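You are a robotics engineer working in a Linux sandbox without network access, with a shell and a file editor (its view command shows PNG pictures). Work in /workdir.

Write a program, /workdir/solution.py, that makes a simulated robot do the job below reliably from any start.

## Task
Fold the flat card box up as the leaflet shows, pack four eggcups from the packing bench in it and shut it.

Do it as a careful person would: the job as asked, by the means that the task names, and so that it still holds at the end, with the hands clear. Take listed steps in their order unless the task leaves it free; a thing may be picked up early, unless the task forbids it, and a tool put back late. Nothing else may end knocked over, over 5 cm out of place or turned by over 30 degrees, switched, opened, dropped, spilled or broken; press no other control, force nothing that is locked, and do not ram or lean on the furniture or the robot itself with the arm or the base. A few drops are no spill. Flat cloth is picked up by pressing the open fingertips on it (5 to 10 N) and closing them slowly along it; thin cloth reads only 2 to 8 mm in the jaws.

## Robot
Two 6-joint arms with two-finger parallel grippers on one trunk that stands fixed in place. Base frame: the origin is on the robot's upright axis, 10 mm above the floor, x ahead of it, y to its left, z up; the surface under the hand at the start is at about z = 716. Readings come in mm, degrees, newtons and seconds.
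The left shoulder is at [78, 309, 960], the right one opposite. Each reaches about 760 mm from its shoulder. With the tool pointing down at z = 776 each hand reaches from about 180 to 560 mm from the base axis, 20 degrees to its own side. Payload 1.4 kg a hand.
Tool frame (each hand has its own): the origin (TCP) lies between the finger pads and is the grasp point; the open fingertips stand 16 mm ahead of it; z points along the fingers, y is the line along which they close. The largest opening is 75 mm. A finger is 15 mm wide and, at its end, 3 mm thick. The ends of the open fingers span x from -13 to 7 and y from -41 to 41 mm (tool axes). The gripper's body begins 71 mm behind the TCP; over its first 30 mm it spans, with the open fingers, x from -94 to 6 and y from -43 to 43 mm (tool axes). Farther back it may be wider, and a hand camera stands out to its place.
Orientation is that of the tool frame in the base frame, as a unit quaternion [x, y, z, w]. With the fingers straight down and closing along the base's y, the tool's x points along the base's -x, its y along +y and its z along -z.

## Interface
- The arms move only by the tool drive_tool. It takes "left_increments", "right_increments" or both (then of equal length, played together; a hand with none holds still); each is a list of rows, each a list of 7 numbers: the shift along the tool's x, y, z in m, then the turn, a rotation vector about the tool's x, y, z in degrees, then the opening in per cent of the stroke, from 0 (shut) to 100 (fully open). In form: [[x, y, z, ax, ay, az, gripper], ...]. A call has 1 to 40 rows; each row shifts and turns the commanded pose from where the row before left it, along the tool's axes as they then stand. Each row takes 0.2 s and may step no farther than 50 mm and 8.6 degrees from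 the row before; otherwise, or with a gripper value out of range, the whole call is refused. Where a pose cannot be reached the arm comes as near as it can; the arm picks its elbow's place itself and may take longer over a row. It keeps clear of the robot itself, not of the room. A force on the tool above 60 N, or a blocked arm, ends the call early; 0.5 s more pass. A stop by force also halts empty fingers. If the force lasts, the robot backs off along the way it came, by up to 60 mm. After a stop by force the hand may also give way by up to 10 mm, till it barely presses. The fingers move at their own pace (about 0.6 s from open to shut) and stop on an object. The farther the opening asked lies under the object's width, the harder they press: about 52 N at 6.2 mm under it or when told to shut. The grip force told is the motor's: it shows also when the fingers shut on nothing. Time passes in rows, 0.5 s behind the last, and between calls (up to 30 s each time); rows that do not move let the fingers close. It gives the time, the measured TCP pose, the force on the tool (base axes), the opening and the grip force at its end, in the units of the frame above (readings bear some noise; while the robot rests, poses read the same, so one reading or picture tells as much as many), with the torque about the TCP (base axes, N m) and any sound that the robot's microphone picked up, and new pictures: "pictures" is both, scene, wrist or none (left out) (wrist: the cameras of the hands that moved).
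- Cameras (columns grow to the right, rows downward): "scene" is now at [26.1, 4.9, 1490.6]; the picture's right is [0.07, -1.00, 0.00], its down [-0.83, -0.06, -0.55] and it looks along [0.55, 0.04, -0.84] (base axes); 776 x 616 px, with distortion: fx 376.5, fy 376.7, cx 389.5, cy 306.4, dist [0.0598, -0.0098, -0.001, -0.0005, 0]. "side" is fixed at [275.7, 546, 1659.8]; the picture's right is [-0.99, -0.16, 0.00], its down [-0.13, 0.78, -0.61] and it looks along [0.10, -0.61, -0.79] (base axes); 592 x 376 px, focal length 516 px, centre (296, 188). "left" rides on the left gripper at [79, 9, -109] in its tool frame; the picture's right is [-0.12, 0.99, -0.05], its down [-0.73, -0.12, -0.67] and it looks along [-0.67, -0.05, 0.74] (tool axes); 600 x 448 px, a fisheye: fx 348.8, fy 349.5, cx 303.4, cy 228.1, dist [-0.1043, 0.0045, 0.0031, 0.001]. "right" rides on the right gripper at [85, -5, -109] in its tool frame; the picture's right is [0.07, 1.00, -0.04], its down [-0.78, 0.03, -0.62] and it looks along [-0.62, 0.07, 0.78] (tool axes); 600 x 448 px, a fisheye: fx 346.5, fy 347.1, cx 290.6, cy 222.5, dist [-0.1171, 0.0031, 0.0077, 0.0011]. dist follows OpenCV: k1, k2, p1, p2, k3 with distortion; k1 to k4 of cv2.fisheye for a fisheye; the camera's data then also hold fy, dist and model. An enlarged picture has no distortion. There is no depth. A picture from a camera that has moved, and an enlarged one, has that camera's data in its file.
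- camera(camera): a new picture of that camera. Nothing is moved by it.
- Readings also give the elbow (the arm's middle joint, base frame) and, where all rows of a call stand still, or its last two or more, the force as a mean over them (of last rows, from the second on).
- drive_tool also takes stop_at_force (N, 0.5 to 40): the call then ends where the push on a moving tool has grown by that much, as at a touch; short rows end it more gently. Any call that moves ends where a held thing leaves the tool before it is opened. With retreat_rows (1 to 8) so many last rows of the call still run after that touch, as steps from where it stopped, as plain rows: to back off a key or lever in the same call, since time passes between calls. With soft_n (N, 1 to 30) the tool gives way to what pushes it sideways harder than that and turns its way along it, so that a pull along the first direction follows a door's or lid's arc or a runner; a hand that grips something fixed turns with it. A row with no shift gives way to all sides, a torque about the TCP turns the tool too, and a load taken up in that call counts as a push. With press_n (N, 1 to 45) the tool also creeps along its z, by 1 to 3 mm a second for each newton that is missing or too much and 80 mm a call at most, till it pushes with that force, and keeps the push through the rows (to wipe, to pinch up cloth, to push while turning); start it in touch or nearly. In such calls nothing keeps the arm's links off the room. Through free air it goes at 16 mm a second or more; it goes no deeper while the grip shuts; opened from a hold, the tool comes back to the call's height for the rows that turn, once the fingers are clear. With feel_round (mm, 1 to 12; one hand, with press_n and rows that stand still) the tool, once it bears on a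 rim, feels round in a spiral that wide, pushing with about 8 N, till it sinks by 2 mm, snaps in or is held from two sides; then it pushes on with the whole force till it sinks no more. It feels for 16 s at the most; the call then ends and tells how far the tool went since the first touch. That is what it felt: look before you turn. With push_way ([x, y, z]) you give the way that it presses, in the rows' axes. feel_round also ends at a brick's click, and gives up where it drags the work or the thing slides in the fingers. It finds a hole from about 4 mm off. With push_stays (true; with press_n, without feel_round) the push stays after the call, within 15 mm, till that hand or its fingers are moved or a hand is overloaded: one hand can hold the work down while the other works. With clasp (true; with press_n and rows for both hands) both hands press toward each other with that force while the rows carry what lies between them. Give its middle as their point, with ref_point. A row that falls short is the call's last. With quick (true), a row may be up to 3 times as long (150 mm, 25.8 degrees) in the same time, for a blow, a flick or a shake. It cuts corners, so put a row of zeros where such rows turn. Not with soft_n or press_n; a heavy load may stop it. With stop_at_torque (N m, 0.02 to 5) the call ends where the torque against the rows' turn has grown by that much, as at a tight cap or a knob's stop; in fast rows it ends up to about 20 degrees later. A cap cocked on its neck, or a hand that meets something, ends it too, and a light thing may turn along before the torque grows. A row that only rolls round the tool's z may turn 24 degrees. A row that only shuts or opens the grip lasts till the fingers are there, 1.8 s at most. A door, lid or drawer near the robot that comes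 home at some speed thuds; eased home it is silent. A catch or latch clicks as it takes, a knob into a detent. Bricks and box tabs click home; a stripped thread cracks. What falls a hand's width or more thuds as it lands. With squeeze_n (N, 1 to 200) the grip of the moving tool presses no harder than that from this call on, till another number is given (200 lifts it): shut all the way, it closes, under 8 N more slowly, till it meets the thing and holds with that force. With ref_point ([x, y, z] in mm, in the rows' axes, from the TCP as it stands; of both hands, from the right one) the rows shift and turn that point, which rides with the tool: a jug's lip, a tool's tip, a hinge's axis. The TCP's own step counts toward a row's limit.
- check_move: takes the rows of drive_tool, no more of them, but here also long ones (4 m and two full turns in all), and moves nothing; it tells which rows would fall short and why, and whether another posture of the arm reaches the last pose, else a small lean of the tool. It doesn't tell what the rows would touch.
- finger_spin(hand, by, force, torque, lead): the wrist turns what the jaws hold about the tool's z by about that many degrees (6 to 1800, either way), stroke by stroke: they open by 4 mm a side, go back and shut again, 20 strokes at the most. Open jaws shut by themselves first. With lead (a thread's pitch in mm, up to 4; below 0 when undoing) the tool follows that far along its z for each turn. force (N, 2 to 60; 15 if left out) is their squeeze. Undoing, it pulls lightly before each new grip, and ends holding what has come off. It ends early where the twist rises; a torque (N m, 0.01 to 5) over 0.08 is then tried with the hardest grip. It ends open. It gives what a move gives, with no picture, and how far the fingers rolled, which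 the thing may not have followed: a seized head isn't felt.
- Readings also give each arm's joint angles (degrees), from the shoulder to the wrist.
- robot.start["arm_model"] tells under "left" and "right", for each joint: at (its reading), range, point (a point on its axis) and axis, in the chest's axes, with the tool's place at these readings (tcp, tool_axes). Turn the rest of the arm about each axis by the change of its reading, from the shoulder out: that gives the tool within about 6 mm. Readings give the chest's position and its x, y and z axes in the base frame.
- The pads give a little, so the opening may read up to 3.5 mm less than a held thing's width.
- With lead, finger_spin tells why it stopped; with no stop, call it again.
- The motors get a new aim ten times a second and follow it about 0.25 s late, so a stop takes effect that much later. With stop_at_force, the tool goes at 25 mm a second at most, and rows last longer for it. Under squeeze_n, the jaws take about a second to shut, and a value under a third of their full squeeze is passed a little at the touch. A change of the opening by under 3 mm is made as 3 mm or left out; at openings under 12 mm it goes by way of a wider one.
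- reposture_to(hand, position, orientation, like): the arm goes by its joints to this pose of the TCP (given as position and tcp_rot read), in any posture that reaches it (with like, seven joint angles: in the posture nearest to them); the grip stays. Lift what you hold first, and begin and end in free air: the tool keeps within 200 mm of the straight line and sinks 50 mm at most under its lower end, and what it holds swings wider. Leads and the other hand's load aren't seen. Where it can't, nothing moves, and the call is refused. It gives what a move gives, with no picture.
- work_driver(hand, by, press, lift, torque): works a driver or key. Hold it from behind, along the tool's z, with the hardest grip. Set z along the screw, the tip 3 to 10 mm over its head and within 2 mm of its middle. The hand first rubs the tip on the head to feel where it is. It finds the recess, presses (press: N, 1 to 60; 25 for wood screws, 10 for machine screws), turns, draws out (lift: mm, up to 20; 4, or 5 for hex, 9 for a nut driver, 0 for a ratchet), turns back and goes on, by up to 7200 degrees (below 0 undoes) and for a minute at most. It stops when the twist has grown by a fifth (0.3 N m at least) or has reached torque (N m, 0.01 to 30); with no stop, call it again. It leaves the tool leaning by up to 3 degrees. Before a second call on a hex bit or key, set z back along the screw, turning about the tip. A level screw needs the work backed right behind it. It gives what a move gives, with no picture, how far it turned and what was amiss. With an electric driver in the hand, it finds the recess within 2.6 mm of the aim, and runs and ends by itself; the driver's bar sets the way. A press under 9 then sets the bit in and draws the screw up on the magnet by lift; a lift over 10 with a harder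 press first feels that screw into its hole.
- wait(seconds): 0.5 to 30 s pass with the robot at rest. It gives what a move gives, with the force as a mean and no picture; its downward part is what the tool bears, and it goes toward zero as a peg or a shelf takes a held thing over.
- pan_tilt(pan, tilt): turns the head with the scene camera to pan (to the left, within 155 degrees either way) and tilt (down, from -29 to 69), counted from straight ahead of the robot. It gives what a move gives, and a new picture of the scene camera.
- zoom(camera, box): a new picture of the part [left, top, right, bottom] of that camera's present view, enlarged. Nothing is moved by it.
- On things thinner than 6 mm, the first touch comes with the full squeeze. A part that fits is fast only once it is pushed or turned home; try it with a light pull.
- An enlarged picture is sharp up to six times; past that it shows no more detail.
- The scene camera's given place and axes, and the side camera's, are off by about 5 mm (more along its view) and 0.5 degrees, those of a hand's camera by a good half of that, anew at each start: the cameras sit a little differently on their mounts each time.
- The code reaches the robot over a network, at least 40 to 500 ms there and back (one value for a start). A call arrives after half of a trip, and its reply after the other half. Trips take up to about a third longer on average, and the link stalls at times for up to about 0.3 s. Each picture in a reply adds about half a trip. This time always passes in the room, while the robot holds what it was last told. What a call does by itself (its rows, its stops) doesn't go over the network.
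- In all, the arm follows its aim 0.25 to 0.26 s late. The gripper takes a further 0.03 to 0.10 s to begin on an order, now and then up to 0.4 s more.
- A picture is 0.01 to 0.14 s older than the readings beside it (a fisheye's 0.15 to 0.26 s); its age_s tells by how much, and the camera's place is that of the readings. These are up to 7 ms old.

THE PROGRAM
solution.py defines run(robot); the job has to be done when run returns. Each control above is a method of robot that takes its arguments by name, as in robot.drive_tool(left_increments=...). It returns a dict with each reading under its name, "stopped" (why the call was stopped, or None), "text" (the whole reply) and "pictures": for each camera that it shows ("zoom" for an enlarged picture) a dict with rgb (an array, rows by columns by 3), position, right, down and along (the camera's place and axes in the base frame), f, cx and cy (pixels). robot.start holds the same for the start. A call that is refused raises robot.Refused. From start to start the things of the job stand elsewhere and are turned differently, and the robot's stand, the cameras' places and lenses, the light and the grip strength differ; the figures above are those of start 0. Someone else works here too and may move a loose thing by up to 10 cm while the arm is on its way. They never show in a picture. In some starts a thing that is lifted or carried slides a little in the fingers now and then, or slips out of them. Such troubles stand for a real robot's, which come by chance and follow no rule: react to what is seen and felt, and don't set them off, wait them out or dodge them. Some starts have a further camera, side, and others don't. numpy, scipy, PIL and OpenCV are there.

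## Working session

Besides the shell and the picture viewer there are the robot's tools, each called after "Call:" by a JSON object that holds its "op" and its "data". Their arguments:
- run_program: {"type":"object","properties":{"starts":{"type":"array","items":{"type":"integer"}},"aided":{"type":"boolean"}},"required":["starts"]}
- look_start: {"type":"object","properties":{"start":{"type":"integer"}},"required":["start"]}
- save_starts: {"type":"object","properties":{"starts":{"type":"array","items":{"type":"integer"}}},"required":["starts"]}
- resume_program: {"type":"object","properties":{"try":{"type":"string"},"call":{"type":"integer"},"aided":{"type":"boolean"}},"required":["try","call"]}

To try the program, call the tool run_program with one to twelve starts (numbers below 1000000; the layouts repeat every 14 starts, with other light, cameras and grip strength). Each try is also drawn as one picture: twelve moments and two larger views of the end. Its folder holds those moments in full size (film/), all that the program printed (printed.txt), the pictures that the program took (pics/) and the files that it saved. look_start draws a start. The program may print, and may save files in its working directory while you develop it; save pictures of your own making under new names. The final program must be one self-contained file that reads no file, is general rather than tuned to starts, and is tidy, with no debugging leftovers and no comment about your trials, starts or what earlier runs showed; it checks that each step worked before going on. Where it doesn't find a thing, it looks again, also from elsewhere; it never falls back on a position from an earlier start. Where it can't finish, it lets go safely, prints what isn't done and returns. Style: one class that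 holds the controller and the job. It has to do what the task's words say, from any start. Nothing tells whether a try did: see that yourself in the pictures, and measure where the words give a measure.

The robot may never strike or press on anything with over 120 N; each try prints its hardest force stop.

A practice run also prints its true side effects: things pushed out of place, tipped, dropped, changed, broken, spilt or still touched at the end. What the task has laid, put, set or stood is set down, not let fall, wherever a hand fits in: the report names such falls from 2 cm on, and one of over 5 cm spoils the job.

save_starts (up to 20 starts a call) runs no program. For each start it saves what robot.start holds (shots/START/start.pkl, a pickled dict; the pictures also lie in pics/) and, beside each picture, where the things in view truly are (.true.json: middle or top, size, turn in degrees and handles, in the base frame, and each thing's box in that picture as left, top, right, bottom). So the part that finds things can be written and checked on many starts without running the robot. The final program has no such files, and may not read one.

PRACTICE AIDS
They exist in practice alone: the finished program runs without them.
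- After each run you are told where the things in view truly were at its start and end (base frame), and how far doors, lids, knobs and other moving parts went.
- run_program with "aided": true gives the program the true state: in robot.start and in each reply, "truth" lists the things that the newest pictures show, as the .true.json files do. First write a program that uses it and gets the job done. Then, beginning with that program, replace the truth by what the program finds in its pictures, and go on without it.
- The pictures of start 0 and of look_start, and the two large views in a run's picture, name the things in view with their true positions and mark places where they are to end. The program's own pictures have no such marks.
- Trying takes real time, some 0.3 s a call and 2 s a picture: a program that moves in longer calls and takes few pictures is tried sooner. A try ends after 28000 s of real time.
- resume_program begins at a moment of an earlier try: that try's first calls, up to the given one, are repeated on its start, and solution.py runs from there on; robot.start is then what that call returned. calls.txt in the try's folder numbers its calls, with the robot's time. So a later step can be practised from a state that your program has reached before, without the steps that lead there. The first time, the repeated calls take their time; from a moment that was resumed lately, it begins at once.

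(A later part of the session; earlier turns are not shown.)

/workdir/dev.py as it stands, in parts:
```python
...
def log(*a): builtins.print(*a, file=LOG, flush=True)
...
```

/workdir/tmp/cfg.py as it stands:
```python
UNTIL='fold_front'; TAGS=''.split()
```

Call:
{"op": "run_program", "data": {"starts": [168,174,178,179], "aided": true}}

```text
start 168: the program ran to its end; ended at 14 s after 5 calls; force stops 0; side effects: none; picture: runs/106_start168/film.png
truly, at the start (base frame, mm): flat card box middle [380.0, -240.0, 717.0], turned 163.0 degrees; eggcup middle [298.0, 67.0, 732.0], turned -6.0 degrees; flat card box inside top [379.0, -241.0, 718.0], turned 163.0 degrees; eggcup middle [331.0, 156.0, 732.0], turned 34.0 degrees; eggcup middle [510.0, 174.0, 732.0], turned -155.0 degrees; eggcup middle [404.0, 65.0, 732.0], turned 135.0 degrees; flat card box right front ear middle [310.0, -101.0, 717.0], turned to -0.0 degrees (shut 90.0, open 0.0); flat card box right side middle [277.0, -208.0, 717.0], turned to -0.0 degrees (shut 90.0, open 0.0); flat card box front wall middle [412.0, -132.0, 717.0], turned to -0.0 degrees (shut 90.0, open 0.0); flat card box wall top middle [421.0, -105.0, 717.0], turned to -0.0 degrees (shut 90.0, open 0.0); flat card box inner wall middle [429.0, -77.0, 717.0], turned to -0.0 degrees (shut 90.0, open 0.0); flat card box right back ear middle [245.0, -315.0, 717.0], turned to 0.0 degrees (shut 90.0, open 0.0); flat card box back wall middle [347.0, -347.0, 717.0], turned to -0.0 degrees (shut 90.0, open 0.0); flat card box left front ear middle [515.0, -163.0, 717.0], turned to -0.0 degrees (shut 90.0, open 0.0); flat card box left side middle [482.0, -271.0, 717.0], turned to -0.0 degrees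 (shut 90.0, open 0.0); flat card box left back ear middle [449.0, -378.0, 717.0], turned to 0.0 degrees (shut 90.0, open 0.0)
truly, at the end (base frame, mm): flat card box middle [380.0, -240.0, 717.0], turned 163.0 degrees; eggcup middle [298.0, 67.0, 732.0], turned -6.0 degrees; flat card box inside top [379.0, -241.0, 718.0], turned 163.0 degrees; eggcup middle [331.0, 156.0, 732.0], turned 34.0 degrees; eggcup middle [510.0, 174.0, 732.0], turned -155.0 degrees; eggcup middle [404.0, 65.0, 732.0], turned 135.0 degrees; flat card box lid flap middle [286.0, -547.0, 717.0], turned to 0.0 degrees (shut 90.0, open 0.0); flat card box right lid wing middle [222.0, -424.0, 717.0], turned to 0.0 degrees (shut 90.0, open 0.0); flat card box lid middle [315.0, -449.0, 717.0], turned to 0.0 degrees (shut 90.0, open 0.0); flat card box left lid wing middle [407.0, -481.0, 717.0], turned to 0.0 degrees (shut 90.0, open 0.0); flat card box right back ear middle [245.0, -315.0, 717.0], turned to 0.0 degrees (shut 90.0, open 0.0); flat card box back wall middle [347.0, -347.0, 717.0], turned to -0.0 degrees (shut 90.0, open 0.0); paperweight middle [386.0, 797.0, 761.0], turned -19.0 degrees; folded green t-shirt middle [346.0, 827.0, 745.0]; folded green t-shirt middle [351.0, 820.0, 725.0]; flat card box left back ear middle [449.0, -378.0, 717.0], turned to 0.0 degrees (shut 90.0, open 0.0)
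truly, parts that move: flat card box right front ear turns from 90 (shut) to 0 (open) degrees: -0 at the start, -0 to -0 on the way, -0 at the end; flat card box right side turns from 90 (shut) to 0 (open) degrees: -0 at the start, -0 to -0 on the way, -0 at the end; flat card box front wall turns from 90 (shut) to 0 (open) degrees: -0 at the start, -0 to -0 on the way, -0 at the end; flat card box wall top turns from 90 (shut) to 0 (open) degrees: -0 at the start, -0 to -0 on the way, -0 at the end; flat card box inner wall turns from 90 (shut) to 0 (open) degrees: -0 at the start, -0 to -0 on the way, -0 at the end; flat card box right back ear turns from 90 (shut) to 0 (open) degrees: 0 at the start, 0 to 0 on the way, 0 at the end; flat card box back wall turns from 90 (shut) to 0 (open) degrees: -0 at the start, -0 to -0 on the way, -0 at the end; flat card box left front ear turns from 90 (shut) to 0 (open) degrees: -0 at the start, -0 to -0 on the way, -0 at the end

start 174: the program ran to its end; ended at 10 s after 5 calls; force stops 0; side effects: none; picture: runs/106_start174/film.png
truly, at the start (base frame, mm): flat card box middle [439.0, -276.0, 720.0], turned -158.0 degrees; eggcup middle [508.0, -35.0, 735.0], turned 118.0 degrees; flat card box inside top [439.0, -278.0, 722.0], turned -158.0 degrees; eggcup middle [390.0, 91.0, 735.0], turned 72.0 degrees; eggcup middle [507.0, 83.0, 735.0], turned -160.0 degrees; eggcup middle [368.0, -44.0, 735.0], turned -20.0 degrees; flat card box right front ear middle [297.0, -213.0, 720.0], turned to -0.0 degrees (shut 90.0, open 0.0); flat card box front wall middle [396.0, -172.0, 720.0], turned to -0.0 degrees (shut 90.0, open 0.0); flat card box wall top middle [385.0, -146.0, 720.0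], turned to -0.0 degrees (shut 90.0, open 0.0); flat card box right side middle [339.0, -317.0, 720.0], turned to -0.0 degrees (shut 90.0, open 0.0); flat card box inner wall middle [374.0, -119.0, 720.0], turned to -0.0 degrees (shut 90.0, open 0.0); flat card box left front ear middle [495.0, -131.0, 720.0], turned to -0.0 degrees (shut 90.0, open 0.0); flat card box left side middle [538.0, -235.0, 720.0], turned to -0.0 degrees (shut 90.0, open 0.0); flat card box right back ear middle [382.0, -420.0, 720.0], turned to 0.0 degrees (shut 90.0, open 0.0); flat card box back wall middle [481.0, -380.0, 720.0], turned to -0.0 degrees (shut 90.0, open 0.0); paperweight middle [355.0, 709.0, 765.0], turned -6.0 degrees
truly, at the end (base frame, mm): flat card box middle [439.0, -276.0, 720.0], turned -158.0 degrees; eggcup middle [508.0, -35.0, 735.0], turned 118.0 degrees; flat card box inside top [439.0, -278.0, 722.0], turned -158.0 degrees; eggcup middle [390.0, 91.0, 735.0], turned 72.0 degrees; eggcup middle [507.0, 83.0, 735.0], turned -160.0 degrees; eggcup middle [368.0, -44.0, 735.0], turned -20.0 degrees; paperweight middle [355.0, 709.0, 765.0], turned -6.0 degrees; folded green t-shirt middle [309.0, 727.0, 748.0]; folded green t-shirt middle [315.0, 721.0, 728.0]; flat card box right back ear middle [382.0, -420.0, 720.0], turned to 0.0 degrees (shut 90.0, open 0.0); flat card box right lid wing middle [434.0, -519.0, 720.0], turned to 0.0 degrees (shut 90.0, open 0.0); flat card box right side middle [339.0, -317.0, 720.0], turned to -0.0 degrees (shut 90.0, open 0.0); flat card box lid middle [522.0, -479.0, 720.0], turned to 0.0 degrees (shut 90.0, open 0.0); flat card box back wall middle [481.0, -380.0, 720.0], turned to -0.0 degrees (shut 90.0, open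 0.0); flat card box lid flap middle [561.0, -574.0, 720.0], turned to 0.0 degrees (shut 90.0, open 0.0); flat card box right front ear middle [297.0, -213.0, 720.0], turned to -0.0 degrees (shut 90.0, open 0.0)
truly, parts that move: flat card box right front ear turns from 90 (shut) to 0 (open) degrees: -0 at the start, -0 to -0 on the way, -0 at the end; flat card box front wall turns from 90 (shut) to 0 (open) degrees: -0 at the start, -0 to -0 on the way, -0 at the end; flat card box wall top turns from 90 (shut) to 0 (open) degrees: -0 at the start, -0 to -0 on the way, -0 at the end; flat card box right side turns from 90 (shut) to 0 (open) degrees: -0 at the start, -0 to -0 on the way, -0 at the end; flat card box inner wall turns from 90 (shut) to 0 (open) degrees: -0 at the start, -0 to -0 on the way, -0 at the end; flat card box left front ear turns from 90 (shut) to 0 (open) degrees: -0 at the start, -0 to -0 on the way, -0 at the end; flat card box left side turns from 90 (shut) to 0 (open) degrees: -0 at the start, -0 to -0 on the way, -0 at the end; flat card box right back ear turns from 90 (shut) to 0 (open) degrees: 0 at the start, 0 to 0 on the way, 0 at the end

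start 178: the program ran to its end; ended at 13 s after 5 calls; force stops 0; side effects: none; picture: runs/106_start178/film.png
truly, at the start (base frame, mm): flat card box middle [518.0, -193.0, 729.0], turned 147.0 degrees; eggcup middle [341.0, 7.0, 745.0], turned -51.0 degrees; flat card box inside top [517.0, -194.0, 730.0], turned 147.0 degrees; eggcup middle [386.0, 183.0, 745.0], turned 73.0 degrees; eggcup middle [398.0, 111.0, 745.0], turned -124.0 degrees; eggcup middle [501.0, 56.0, 745.0], turned 161.0 degrees; flat card box right back ear middle [368.0, -230.0, 729.0], turned to 0.0 degrees (shut 90.0, open 0.0); flat card box right lid wing middle [317.0, -329.0, 729.0], turned to 0.0 degrees (shut 90.0, open 0.0); flat card box right side middle [428.0, -135.0, 729.0], turned to -0.0 degrees (shut 90.0, open 0.0); flat card box back wall middle [458.0, -288.0, 729.0], turned to -0.0 degrees (shut 90.0, open 0.0); flat card box lid middle [400.0, -378.0, 729.0], turned to 0.0 degrees (shut 90.0, open 0.0); flat card box right front ear middle [488.0, -40.0, 729.0], turned to -0.0 degrees (shut 90.0, open 0.0); flat card box left back ear middle [548.0, -345.0, 729.0], turned to 0.0 degrees (shut 90.0, open 0.0); flat card box lid flap middle [345.0, -464.0, 729.0], turned to 0.0 degrees (shut 90.0, open 0.0); flat card box left lid wing middle [480.0, -433.0, 729.0], turned to 0.0 degrees (shut 90.0, open 0.0); flat card box front wall middle [578.0, -98.0, 729.0], turned to -0.0 degrees (shut 90.0, open 0.0)
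truly, at the end (base frame, mm): flat card box middle [518.0, -193.0, 729.0], turned 147.0 degrees; eggcup middle [341.0, 7.0, 745.0], turned -51.0 degrees; flat card box inside top [517.0, -194.0, 730.0], turned 147.0 degrees; eggcup middle [386.0, 183.0, 745.0], turned 73.0 degrees; eggcup middle [398.0, 111.0, 745.0], turned -124.0 degrees; eggcup middle [501.0, 56.0, 745.0], turned 161.0 degrees; flat card box lid flap middle [345.0, -464.0, 729.0], turned to 0.0 degrees (shut 90.0, open 0.0); folded green t-shirt middle [274.0, 749.0, 757.0]; paperweight middle [323.0, 753.0, 774.0], turned 21.0 degrees; folded green t-shirt middle [282.0, 746.0, 737.0]; flat card box right lid wing middle [317.0, -329.0, 729.0], turned to 0.0 degrees (shut 90.0, open 0.0); flat card box lid middle [400.0, -378.0, 729.0], turned to 0.0 degrees (shut 90.0, open 0.0); flat card box left lid wing middle [480.0, -433.0, 729.0], turned to 0.0 degrees (shut 90.0, open 0.0); flat card box right back ear middle [368.0, -230.0, 729.0], turned to 0.0 degrees (shut 90.0, open 0.0); flat card box back wall middle [458.0, -288.0, 729.0], turned to -0.0 degrees (shut 90.0, open 0.0)
truly, parts that move: flat card box right back ear turns from 90 (shut) to 0 (open) degrees: 0 at the start, 0 to 0 on the way, 0 at the end; flat card box right lid wing turns from 90 (shut) to 0 (open) degrees: 0 at the start, 0 to 0 on the way, 0 at the end; flat card box right side turns from 90 (shut) to 0 (open) degrees: -0 at the start, -0 to -0 on the way, -0 at the end; flat card box back wall turns from 90 (shut) to 0 (open) degrees: -0 at the start, -0 to -0 on the way, -0 at the end; flat card box lid turns from 90 (shut) to 0 (open) degrees: 0 at the start, 0 to 0 on the way, 0 at the end; flat card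 box right front ear turns from 90 (shut) to 0 (open) degrees: -0 at the start, -0 to -0 on the way, -0 at the end; flat card box left back ear turns from 90 (shut) to 0 (open) degrees: 0 at the start, 0 to 0 on the way, 0 at the end; flat card box lid flap turns from 90 (shut) to 0 (open) degrees: 0 at the start, 0 to 0 on the way, 0 at the end

start 179: the program ran to its end; ended at 14 s after 5 calls; force stops 0; side effects: none; picture: runs/106_start179/film.png
truly, at the start (base frame, mm): flat card box middle [537.0, -54.0, 730.0], turned 161.0 degrees; eggcup middle [539.0, 188.0, 746.0], turned 175.0 degrees; flat card box inside top [536.0, -56.0, 731.0], turned 161.0 degrees; eggcup middle [382.0, 289.0, 746.0], turned 95.0 degrees; eggcup middle [337.0, 107.0, 746.0], turned 27.0 degrees; eggcup middle [458.0, 208.0, 746.0], turned 155.0 degrees; flat card box right back ear middle [400.0, -126.0, 730.0], turned to 0.0 degrees (shut 90.0, open 0.0); flat card box right side middle [435.0, -20.0, 730.0], turned to -0.0 degrees (shut 90.0, open 0.0); flat card box right lid wing middle [374.0, -234.0, 730.0], turned to 0.0 degrees (shut 90.0, open 0.0); flat card box right front ear middle [472.0, 87.0, 730.0], turned to -0.0 degrees (shut 90.0, open 0.0); flat card box back wall middle [501.0, -161.0, 730.0], turned to -0.0 degrees (shut 90.0, open 0.0); flat card box lid middle [466.0, -262.0, 730.0], turned to 0.0 degrees (shut 90.0, open 0.0); flat card box front wall middle [573.0, 52.0, 730.0], turned to -0.0 degrees (shut 90.0, open 0.0); flat card box lid flap middle [433.0, -359.0, 730.0], turned to 0.0 degrees (shut 90.0, open 0.0); flat card box wall top middle [582.0, 79.0, 730.0], turned to -0.0 degrees (shut 90.0, open 0.0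); flat card box inner wall middle [591.0, 106.0, 730.0], turned to -0.0 degrees (shut 90.0, open 0.0)
truly, at the end (base frame, mm): flat card box middle [537.0, -54.0, 730.0], turned 161.0 degrees; eggcup middle [539.0, 188.0, 746.0], turned 175.0 degrees; flat card box inside top [536.0, -56.0, 731.0], turned 161.0 degrees; eggcup middle [382.0, 289.0, 746.0], turned 95.0 degrees; eggcup middle [337.0, 107.0, 746.0], turned 27.0 degrees; eggcup middle [458.0, 208.0, 746.0], turned 155.0 degrees; folded green t-shirt middle [386.0, 804.0, 758.0]; flat card box lid flap middle [433.0, -359.0, 730.0], turned to 0.0 degrees (shut 90.0, open 0.0); folded green t-shirt middle [395.0, 803.0, 738.0]; paperweight middle [431.0, 823.0, 774.0], turned 39.0 degrees; flat card box right lid wing middle [374.0, -234.0, 730.0], turned to 0.0 degrees (shut 90.0, open 0.0)
truly, parts that move: flat card box right back ear turns from 90 (shut) to 0 (open) degrees: 0 at the start, 0 to 0 on the way, 0 at the end; flat card box right side turns from 90 (shut) to 0 (open) degrees: -0 at the start, -0 to -0 on the way, -0 at the end; flat card box right lid wing turns from 90 (shut) to 0 (open) degrees: 0 at the start, 0 to 0 on the way, 0 at the end; flat card box right front ear turns from 90 (shut) to 0 (open) degrees: -0 at the start, -0 to -0 on the way, -0 at the end; flat card box back wall turns from 90 (shut) to 0 (open) degrees: -0 at the start, -0 to -0 on the way, -0 at the end; flat card box lid turns from 90 (shut) to 0 (open) degrees: 0 at the start, 0 to 0 on the way, 0 at the end; flat card box front wall turns from 90 (shut) to 0 (open) degrees: -0 at the start, -0 to -0 on the way, -0 at the end; flat card box lid flap turns from 90 (shut) to 0 (open) degrees: 0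 at the start, 0 to 0 on the way, 0 at the end
```

```bash
cd /workdir && cat > t11.sh <<'EOF'
for d in runs/$1_*; do echo "## $d"; sed -n '/x_ready/,$p' $d/log.txt | grep -v "carry l\|checkpoint" | sed -E 's/\(\[[-0-9., ]*\], 0\),? ?/./g; s/\.0\b//g; s/([0-9]\.[0-9][0-9])[0-9]+/\1/g' | cut -c1-200; done
EOF
chmod +x t11.sh; ./t11.sh 106
```

```text
## runs/106_start168
## runs/106_start174
## runs/106_start178
## runs/106_start179
```

```bash
cd /workdir; ls runs | tail -8; for d in runs/106_*; do echo $d; tail -15 $d/log.txt; done | head -60; cat mk.sh build.sh; cat e5.py; cat e11.py
```

```text
102_start161
103_start161
104_start172
105_start172
106_start168
106_start174
106_start178
106_start179
runs/106_start168
Traceback (most recent call last):
  File "solution.py", line 1402, in get_ready
    self.seek_box()
    ~~~~~~~~~~~~~^^
  File "solution.py", line 1364, in seek_box
    for picture in self.glances():
                   ~~~~~~~~~~~~^^
  File "solution.py", line 1360, in glances
    self.scene = self.shoot("scene", head=head)
                 ~~~~~~~~~~^^^^^^^^^^^^^^^^^^^^
  File "solution.py", line 1761, in shoot
    pickle.dump((dict(p, rgb=None, red=None), self.dump()), open('p%03d.pkl' % self.ncall, 'wb'))
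    ~~~~~~~~~~~^^^^^^^^^^^^^^^^^^^^^^^^^^^^^^^^^^^^^^^^^^^^^^^^^^^^^^^^^^^^^^^^^^^^^^^^^^^^^^^^^^
AttributeError: Can't get local object 'main.<locals>.<lambda>'

runs/106_start174
Traceback (most recent call last):
  File "solution.py", line 1402, in get_ready
    self.seek_box()
    ~~~~~~~~~~~~~^^
  File "solution.py", line 1364, in seek_box
    for picture in self.glances():
                   ~~~~~~~~~~~~^^
  File "solution.py", line 1360, in glances
    self.scene = self.shoot("scene", head=head)
                 ~~~~~~~~~~^^^^^^^^^^^^^^^^^^^^
  File "solution.py", line 1761, in shoot
    pickle.dump((dict(p, rgb=None, red=None), self.dump()), open('p%03d.pkl' % self.ncall, 'wb'))
    ~~~~~~~~~~~^^^^^^^^^^^^^^^^^^^^^^^^^^^^^^^^^^^^^^^^^^^^^^^^^^^^^^^^^^^^^^^^^^^^^^^^^^^^^^^^^^
AttributeError: Can't get local object 'main.<locals>.<lambda>'

runs/106_start178
Traceback (most recent call last):
  File "solution.py", line 1402, in get_ready
    self.seek_box()
    ~~~~~~~~~~~~~^^
  File "solution.py", line 1364, in seek_box
    for picture in self.glances():
                   ~~~~~~~~~~~~^^
  File "solution.py", line 1360, in glances
    self.scene = self.shoot("scene", head=head)
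                 ~~~~~~~~~~^^^^^^^^^^^^^^^^^^^^
  File "solution.py", line 1761, in shoot
    pickle.dump((dict(p, rgb=None, red=None), self.dump()), open('p%03d.pkl' % self.ncall, 'wb'))
    ~~~~~~~~~~~^^^^^^^^^^^^^^^^^^^^^^^^^^^^^^^^^^^^^^^^^^^^^^^^^^^^^^^^^^^^^^^^^^^^^^^^^^^^^^^^^^
AttributeError: Can't get local object 'main.<locals>.<lambda>'

runs/106_start179
Traceback (most recent call last):
  File "solution.py", line 1402, in get_ready
    self.seek_box()
    ~~~~~~~~~~~~~^^
  File "solution.py", line 1364, in seek_box
    for picture in self.glances():
                   ~~~~~~~~~~~~^^
  File "solution.py", line 1360, in glances
    self.scene = self.shoot("scene", head=head)
                 ~~~~~~~~~~^^^^^^^^^^^^^^^^^^^^
  File "solution.py", line 1761, in shoot
#!/bin/bash
# mk.sh [until] [tags at which pad() takes a hand picture]; resumed runs pick their checkpoint by themselves
cd /workdir; echo "UNTIL='$1'; TAGS='$2'.split()" > tmp/cfg.py; ./build.sh "e4.py tmp/cfg.py e5.py"
#!/bin/bash
cd /workdir; cat src/[a-y]_*.py dev.py $1 > solution.py; cat src/[a-y]_*.py > core.py; python3 -c "import ast;ast.parse(open('solution.py').read())"
STEPS=('get_ready','fetch_blank','gauge_arms','break_creases','raise_sides','tuck_ears','fold_front','fold_back','fold_lid','lift_lid','pack','shut')
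def checkpoint(robot):
    import glob
    def far(f):
        r=pickle.load(open(f,'rb'))['reply']
        return abs(r['t']-robot.start['t'])/5+sum(np.abs(np.subtract(r[h+'_position'],robot.start[h+'_position'])).sum() for h in HANDS)
    F=[f for f in sorted(glob.glob('/workdir/runs/*/ck_*.pkl'))[::-1] if f.split('/ck_')[1][:-4] in STEPS]; f=min(F,key=far)
    assert far(f)<40,(f,far(f),F[:3],len(F),{k:v for k,v in robot.start.items() if k=='t' or 'position' in k})
    return f
def main(robot):
    t=time.time(); FROM=checkpoint(robot) if robot.start['t']>5 else None
    b=Dev.load(robot,FROM) if FROM else Dev(robot); S=STEPS[STEPS.index(FROM.split('/ck_')[1][:-4])+1:] if FROM else STEPS
    if FROM: log('from',FROM[14:])
    b.tags=TAGS; b.watch=('front','rim','inner') if TAGS else ()
    for s in S:
        if not b.attempt(getattr(b,s)): log('GAVE UP',s); return
        b.save(s)
        if s=='get_ready': log('   edges',[(round(bearing(n)),round(d)) for n,d in b.edges],'home',b.home)
        if s==UNTIL: break
def cups_true(b):
    r=b.robot.camera(camera='scene'); return [(t['centre'],t['tilt']) for t in r.get('truth',[]) if t['name']=='eggcup']
def main(robot):
    b=Dev(robot); b.tags=(); keep=b.clear_cups; b.clear_cups=lambda:None; b.get_ready(); del b.clear_cups; b.save('x_ready')
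    rng=np.random.default_rng(int(b.cups[0][0]*100))
    for k in range(3):
        cup=b.cups.pop(int(np.argmin(np.abs(b.reach(np.array(b.cups)[:,:2])-480)))); ahead=bearing(cup-b.model['left']['point'][0])-b.state[BOX[3]]
        for lean,lean2 in [((55,-35),(-35,55))[k%2],(55,-35)]:
            W=lambda y:b.cup_way(cup,y,lean,STROKE); yaw=BoxPacker.choose(b,'left',ahead+np.array([0,-30,30,-60,60,-90,90,-105,105]),lambda y:[W(y),b.above(W(y))],4)
            if b.margin('left',[W(yaw)],b.obstacles())>0: break
        O=b.obstacles()
        for _ in range(900):
            p=PLACES[rng.integers(len(PLACES))]; y=rng.uniform(-150,100); put=Way(np.r_[p,b.state[BOX[2]]+25],down(y,lean2,y),60)
            if cdist([p],O[:,:2]).min()>45 and cdist([p],b.paper).min()>80 and min(p@n[:2]-o for n,o in b.edges)>70 and b.margin('left',[put,b.above(put)],O)>4: break
        log('LAY',p,'mouth',round((y+(lean<0)*180)%360),_)
        try:
            b.visit('left',b.above(W(yaw))); b.transfer(W(yaw),put); b.shoot('left'); log('  true',cups_true(b)); b.retire('left'); b.save('x_lay%d'%k)
            b.seek_cups(); log('OK',cups_true(b))
        except RuntimeError as e: log('FAIL',e,cups_true(b)); break
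```

```bash
cd /workdir; cat src/f_job.py
```

```text
    # ------------------------------------------------------------------ the job

    def calibrate(self, hand, spots):
        """Learns an arm's errors from pictures of the flat blank, taken over these spots in various postures."""
        side, obstacles, chance = -1 if hand == "left" else 1, self.obstacles(), np.random.default_rng(0)
        self.retire(OTHER[hand])
        for x, y in spots:
            for _ in range(60):
                toward = side * chance.uniform(0, 130)
                axes = down(toward + chance.uniform(-80, 80), chance.uniform(10, 45), toward)
                way = self.way((x, y, SAFE), axes, STROKE)
                if self.margin(hand, [way], obstacles) > 10:
                    self.swing(hand, way)
                    self.fit(self.shoot(hand))
                    break

    def glances(self):
        """Pictures from the head, turned one way after another, with both hands out of view."""
        self.let_go()
        for head in ((0, 62), (15, 55), (-20, 55)):
            self.scene = self.shoot("scene", head=head)
            yield self.scene

    def seek_box(self):
        for picture in self.glances():
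            self.find_box(picture)
            self.find_box(picture)
            if self.fit(picture)[0] and self.fit(self.overview())[0]:
                return
        raise RuntimeError("the box is not to be seen")

    def seek_cups(self):
        """Finds the four eggcups, and stands up one that has fallen over."""
        for _ in range(4):
            for picture in self.glances():
                self.cups = self.find_cups(picture)[:4]
                if len(self.cups) == 4:
                    return
            self.cups = self.find_cups(next(self.glances()))
            near = self.find_fallen_cup(self.scene, np.array([450, 140, self.state[BOX[2]] + CUP_RADIUS]), 310)[0]
            close = self.shoot("scene", np.tile(self.pixels(self.scene, near), 2) + (-75, -60, 75, 60))
            middle, mouth, score = self.find_fallen_cup(close, near, 80)
            log("   seek", near, middle, mouth, score)  # DEV
            if score < 0.42:
                break
            room = np.min([cdist(PLACES, self.obstacles()[:, :2]).min(1),
                           *(PLACES @ normal[:2] - offset for normal, offset in self.edges)], 0)
            place = PLACES[np.argmax(np.minimum(room, 100) - np.abs(self.reach(PLACES) - 410) / 2)]
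            self.stand_up(middle, mouth, np.r_[place, self.state[BOX[2]]])
        raise RuntimeError("four upright eggcups are not to be seen")

    def look(self, folds={}, *pictures):
        """Measures the box; if it is not where it was, looks again with the hands away, and then everywhere."""
        if not self.measure([self.overview(), *pictures], folds):
            self.let_go()
            folds = {"back": self.state[FOLD["back"]], **folds}
            if not self.measure([self.overview(), *pictures], folds):
                self.seek_box()
                self.measure([self.overview(), *pictures], folds)

    def get_ready(self):
        """find the things and stand the eggcups aside"""
        self.seek_box()
        self.cups = self.find_cups(self.scene)[:4]
        self.gauge_mount("right")
        self.calibrate("right", [(0, -60), (60, 0), (-80, 20), (-80, -80), (0, -160), (60, -80)])
        self.calibrate("left", [(0, 180), (60, 180), (-60, 180), (-40, 100)])
        picture = next(self.glances())
        self.look()
        self.edges = [self.find_edge(picture, 0, np.array([300, 80, 0]), 0.25),
                      self.find_edge(picture, -90, np.array([520, 300, 0]), 0.6)]
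        self.paper = self.find_paper(picture)
        self.home = np.array([np.clip(self.paper[np.abs(self.paper[:, 1] + 75) < 285, 0].min() - 175, 370, 398), -5, 0])
        self.seek_cups()
        self.clear_cups()

    def reach(self, places):
        return np.linalg.norm(places - self.model["left"]["point"][0, :2], axis=1)

    def fetch_blank(self):
        """slide the blank between the hands"""
        name = "far side" if self.spot(81, -50)[0] < 505 else "near side"
        for least in (RAISED, 46):
            self.break_crease(name, least)
        self.shift(self.home)

    def gauge_arms(self):
        """gauge the arms over the blank"""
        for hand, spots in (("right", [(0, -300), (-60, -220), (80, -220), (90, -60), (90, 60), (0, 60), (-90, 60),
                                       (-90, -60), (0, -140), (0, -300)]),
                            ("left", [(0, 160), (-90, 100), (-90, -20), (0, -160), (90, -60), (90, 60), (90, 120),
                                      (0, 60), (0, -80), (0, 160)])):
            self.retire(OTHER[hand])
            self.gauge_mount(hand)
            self.calibrate(hand, spots)
        self.forget(np.r_[np.arange(BOX[0]), BOX[2]], 0)

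    def unfitness(self, places):
        """How bad places are for eggcups: in the way of box or hands, near the leaflet or an edge, or far off."""
        x, y = (places - self.home[:2]).T
        depths = [0 * x, np.minimum(np.interp(y, (40, 90), (225, 200)) - x, 365 - y)]
        for *middle, angle in np.linspace(self.state[BOX[[0, 1, 3]]], self.home, 6)[1:]:
            x, y = ((places - middle) @ turn(angle * EZ)[:2, :2]).T
            depths.append(np.minimum(175 - np.abs(x), 240 - y))
        reach = self.reach(places)
        return (np.max(depths, 0) + np.maximum(70 - cdist(places, self.paper).min(1), 0)
                + 5 * sum(np.maximum(offset + 50 - places @ normal[:2], 0) for normal, offset in self.edges)
                + np.maximum(reach - 625, 0) + np.abs(reach - 350) / 100)

    def clear_cups(self):
        """Stands the eggcups on a free part of the bench, as far as they are not there."""
        for _ in range(12):
            feet, unfitness = np.array(self.cups)[:, :2], self.unfitness(PLACES)
            for i in np.argsort(-feet[:, 0]):
                costs = unfitness + 2 * np.maximum(78 - cdist(PLACES, np.delete(feet, i, 0)).min(1), 0)
                if self.unfitness(feet)[i] > costs.min() + 15:
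                    break
            else:
                return
            place = np.r_[PLACES[costs.argmin()], self.state[BOX[2]]]
            if self.carry(self.cups.pop(i), place):
                self.cups.append(place)
            else:
                self.seek_cups()
        raise RuntimeError("no room could be cleared on the bench")

    def shift(self, place, slack=1.0):
        """Slides the box to a place (x, y, turn), unless it is there."""
        for again in range(5):
            if (np.abs(self.state[BOX[[0, 1, 3]]] - place) < (slack + again / 4) * np.array([8, 12, 3])).all():
                return
            self.let_go()
            self.drag(place)
            self.retire("right")
            self.look({name: self.state[FOLD[name]] for name in ("near side", "far side") if 40 < self.state[FOLD[name]] < 75})
        raise RuntimeError("the box does not slide to its place")

    def let_go(self):
        """Sets down what is held and takes the hands away, the one that presses harder last."""
        for hand in sorted(HANDS, key=lambda hand: -self.force[hand][2]):
            way, opening = self.here(hand), self.reply[hand + "_opening"]
            if self.laden and hand == "left":
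                self.move({hand: [way._replace(point=np.r_[way.point[:2], self.state[BOX[2]] + 18])]}, 6)
                self.laden = False
            if opening > way.grip + 1:
                self.move({hand: [self.here(hand)._replace(force=share * way.force) for share in (0.7, 0.4, 0)]})
                self.move({hand: [self.here(hand)._replace(grip=min(STROKE, opening + 15))] * 3}, squeeze_n=200)
            self.retire(hand)

    def fold(self, hand, name, least, folds, act, pin=None):
        """Repeats an act, with the other hand holding at pin, until the pictures show a crease's least angle."""
        for again in range(5):
            if self.state[FOLD[name]] >= least * (1 - 0.025 * max(0, again - 1)):
                return
            if again == 4:
                raise RuntimeError(f"the {name} does not stay folded")
            try:
                if pin:
                    self.pin(OTHER[hand], *pin)
                act(again)
            except RuntimeError as trouble:
                print(f"While folding the {name}: {trouble}")
                self.let_go()
            self.look(folds, *[self.view(hand, name, folds)] if name != "back" else [])

    def view(self, hand, name, folds):
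        """A hand's picture of a panel from above and, if it can be had, from outside; the hand then goes away."""
        def sight(option):
            return down(*option) @ (-0.33, 0, 0.94)

        def hover(option):
            return [self.way(target - 250 * sight(option) + down(*option) @ (-82, 0, 125), down(*option), STROKE)]

        out = heading(FLAPS[name][0]) if name in FLAPS else np.zeros(3)
        target = self.card(name, (*np.mean(PANELS[name][3], 0), 0), **folds)[0] * (1, 1, 0) - 15 * out + 15 * EZ
        ahead = bearing(self.spot(*target) - self.model[hand]["point"][0]) - self.state[BOX[3]]
        options = product(ahead + np.arange(-100, 101, 25), (0, 12, 24, 36), (ahead - 60, ahead, ahead + 60))
        options = sorted(options, key=lambda option: np.linalg.norm(sight(option) + EZ + 0.4 * out))
        self.rise(hand, 90)
        self.swing(hand, *hover(self.choose(hand, options, hover, 6)))
        picture = self.shoot(hand)
        self.retire(hand)
        return picture

    def side_stands(self):
        """Tells whether there is a side to slide the box by."""
        return max(self.state[FOLD["near side"]], self.state[FOLD["far side"]]) > 44

    def survey(self):
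        """Takes the hands away and puts the eggcups and the box back if they have been moved."""
        self.seek_cups()
        self.look()
        self.clear_cups()
        if self.side_stands():
            self.shift(self.home, 2)
        self.retire("left")

    def pin(self, hand, x, y):
        """Has one hand hold the box down, unless it does so."""
        if self.force[hand][2] > -20 or np.linalg.norm(self.here(hand).point - self.spot(x, y)) > 20:
            self.survey()
            self.hold(hand, x, y)

    def inset(self, x, y):
        """How far a point of the box frame lies within the bench's near edge."""
        normal, offset = self.edges[0]
        return self.spot(x, y) @ normal - offset

    def break_crease(self, name, least=RAISED):
        """Raises a flat panel's edge so far that a finger can get behind it."""
        def act(again):
            ledge = self.inset(*crease + FLAPS[name][1] * heading(FLAPS[name][0])[:2])
            if -6 < ledge < 18 and self.side_stands():                   # a finger would pinch the bench's edge
                self.shift(self.state[BOX[[0, 1, 3]]] + (27 - ledge, 0, 0))
            if self.inset(*crease) > 17:
                self.let_go()
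                self.prise(hand, name, crease, again)
            elif self.state[FOLD[name]] < RAISED:
                self.lift(hand, name)
            else:
                self.bend(hand, name, 108)

        x, y = PANELS[name][1]
        y = {"inner": 138, "far side": -70, "near side": -40, "far wing": -230, "near wing": -230}.get(name, y)
        hand, crease = "left" if y > 0 else "right", (x or np.clip(55 - self.inset(0, y), 0, 40), y)
        self.fold(hand, name, least, {name: least + 13}, act)

    def break_creases(self):
        """lift the blank's edges off the bench"""
        for name in ("inner", "far side", "far wing", "flap", "near side", "near wing"):
            self.shift(self.home, 1.8)
            self.break_crease(name)

    def raise_sides(self):
        """raise the sides"""
        for side in ("far", "near"):
            name = side + " side"
            self.shift(self.home, 1.5)
            self.break_crease(name)
            self.fold("right", name, 86, {name: 90, side + " front ear": -28, side + " back ear": -28},
                      lambda again: self.bend("right", name, 150 + 3 * again, 11 + 2 * again, 10))

    def tuck_ears(self):
        """tuck the ears in"""
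        for hand, end, along, pin in (("right", "back", -1, (10, 30)), ("left", "front", 1, (-8, -18))):
            self.shift(self.home, 1.8)
            for side, across in (("far", 1), ("near", -1)):
                name = f"{side} {end} ear"
                self.fold(hand, name, 72, {side + " side": 87, name: 85},
                          lambda again: self.tuck(hand, across, along), pin)

    def fold_front(self):
        """raise the front wall and roll the inner wall into its slots"""
        def act(again):
            if self.state[FOLD["rim"]] + self.state[FOLD["inner"]] < 43:
                self.raise_front("left")
            else:
                self.crease_hem("left")

        pin, hem = (-8, -18), [FOLD[name] for name in ("front", "rim", "inner")]
        if not self.clicks:
            self.look()
            self.shift(self.home, 1.8)
            self.fold("left", "front", 35, {"front": 47, "inner": self.state[FOLD["inner"]]}, act, pin)
            self.fold("left", "inner", 38, {"front": 47, "inner": 48}, lambda again: self.crease_hem("left"), pin)
            self.pin("right", *pin)
            self.forget(hem, 6, (52, 35, 70))                            # how it stands if it springs open again
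            self.roll_hem()
            self.latch_hem()
        if not self.clicks:
            raise RuntimeError("the tabs have not clicked into their slots")
        self.forget(hem + [FOLD[side + part] for side in ("far", "near") for part in (" side", " front ear")], 1, 90)

    def lift_lid(self):
        """raise the lid off the bench"""
        self.let_go()
        self.look({"back": 9})
        self.fold("right", "back", 6, {"back": 17}, lambda again: self.swing_back(25), (0, 5))

    def fold_back(self):
        """fold the back wall"""
        if self.inset(0, 0) < 80:
            self.home[:2] = min(435, self.edges[0][1] + 100), -15
            self.shift(self.home)
        self.break_crease("flap")
        self.pin("left", 0, 5)
        self.swing_back(0)
        self.retire("right")
        self.look({"back": 7})

    def fold_lid(self):
        """fold the lid's wings and flap"""
        for name in ("far wing", "near wing", "flap"):
            self.break_crease(name)
        for name in ("far wing", "near wing"):
            self.fold("right", name, 91, {name: 95}, lambda again: self.bend("right", name, 165, 6, 0.5 + again))
        self.fold("right", "flap", 45, {"flap": 58}, lambda again: self.bend("right", "flap", 105))

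    def pack(self):
        """set the four eggcups in the box"""
        for _ in range(9):
            self.seek_cups()
            self.look()
            self.cups.sort(key=lambda cup: (self.packed(cup), cup[0]))
            if self.packed(self.cups[0]):
                return
            cup = self.cups.pop(0)
            self.carry(cup, max((self.spot(x, y, THICK) for x in (36, -36) for y in (-37, 31)),
                                key=lambda spot: min(60, *(np.linalg.norm(spot - other) for other in self.cups))))
        raise RuntimeError("not all eggcups stand in the box")

    def is_shut(self):
        """Finds how far the lid has come over or sprung back; tells whether it is shut."""
        self.let_go()
        lid = [FOLD["back"], FOLD["lid"], FOLD["flap"]]
        ajar, over = [self.state[lid], (33, 4, 60), (45, 22, 60), (50, 45, 60)], [(88, 80, 80), (88, 94, 85)]
        for _ in range(2):
            picture, state, doubt, fits = self.overview(), self.state, self.doubt, []
            in_sight = any(map(self.packed, self.find_cups(picture, self.spot(0, 0), 110)))
            for folds in ajar if in_sight else over:
                self.state, self.doubt = state.copy(), doubt.copy()
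                self.forget(lid, 5, folds)
                self.forget(BOX[[0, 1, 3]], (8, 8, 3))
                found, sought = self.fit(picture)
                fits.append((found / max(sought, 1), self.state, self.doubt))
                log("   lid", folds, found, sought, self.state[[FOLD["back"], FOLD["lid"], FOLD["flap"]]])  # DEV
            share, self.state, self.doubt = max(fits, key=lambda fit: fit[0])
            if share:
                return self.state[FOLD["back"]] + self.state[FOLD["lid"]] > 173
            self.seek_box()
        raise RuntimeError("the lid is not to be seen")

    def shut(self):
        """shut the lid"""
        if not self.is_shut():
            self.shift(self.home, 2.5)
            self.bring_lid()
            self.tuck_flap()
            if not self.is_shut():
                raise RuntimeError("the lid does not stay shut")

    def attempt(self, step):
        """Does a step of the job, starting it afresh after a trouble; tells whether it is done."""
        for _ in range(3):
            try:
                step()
                return True
            except (RuntimeError, self.robot.Refused) as trouble:
                print(f"While trying to {step.__doc__}: {trouble}")
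                with suppress(RuntimeError, self.robot.Refused):
                    self.let_go()
        return False
```

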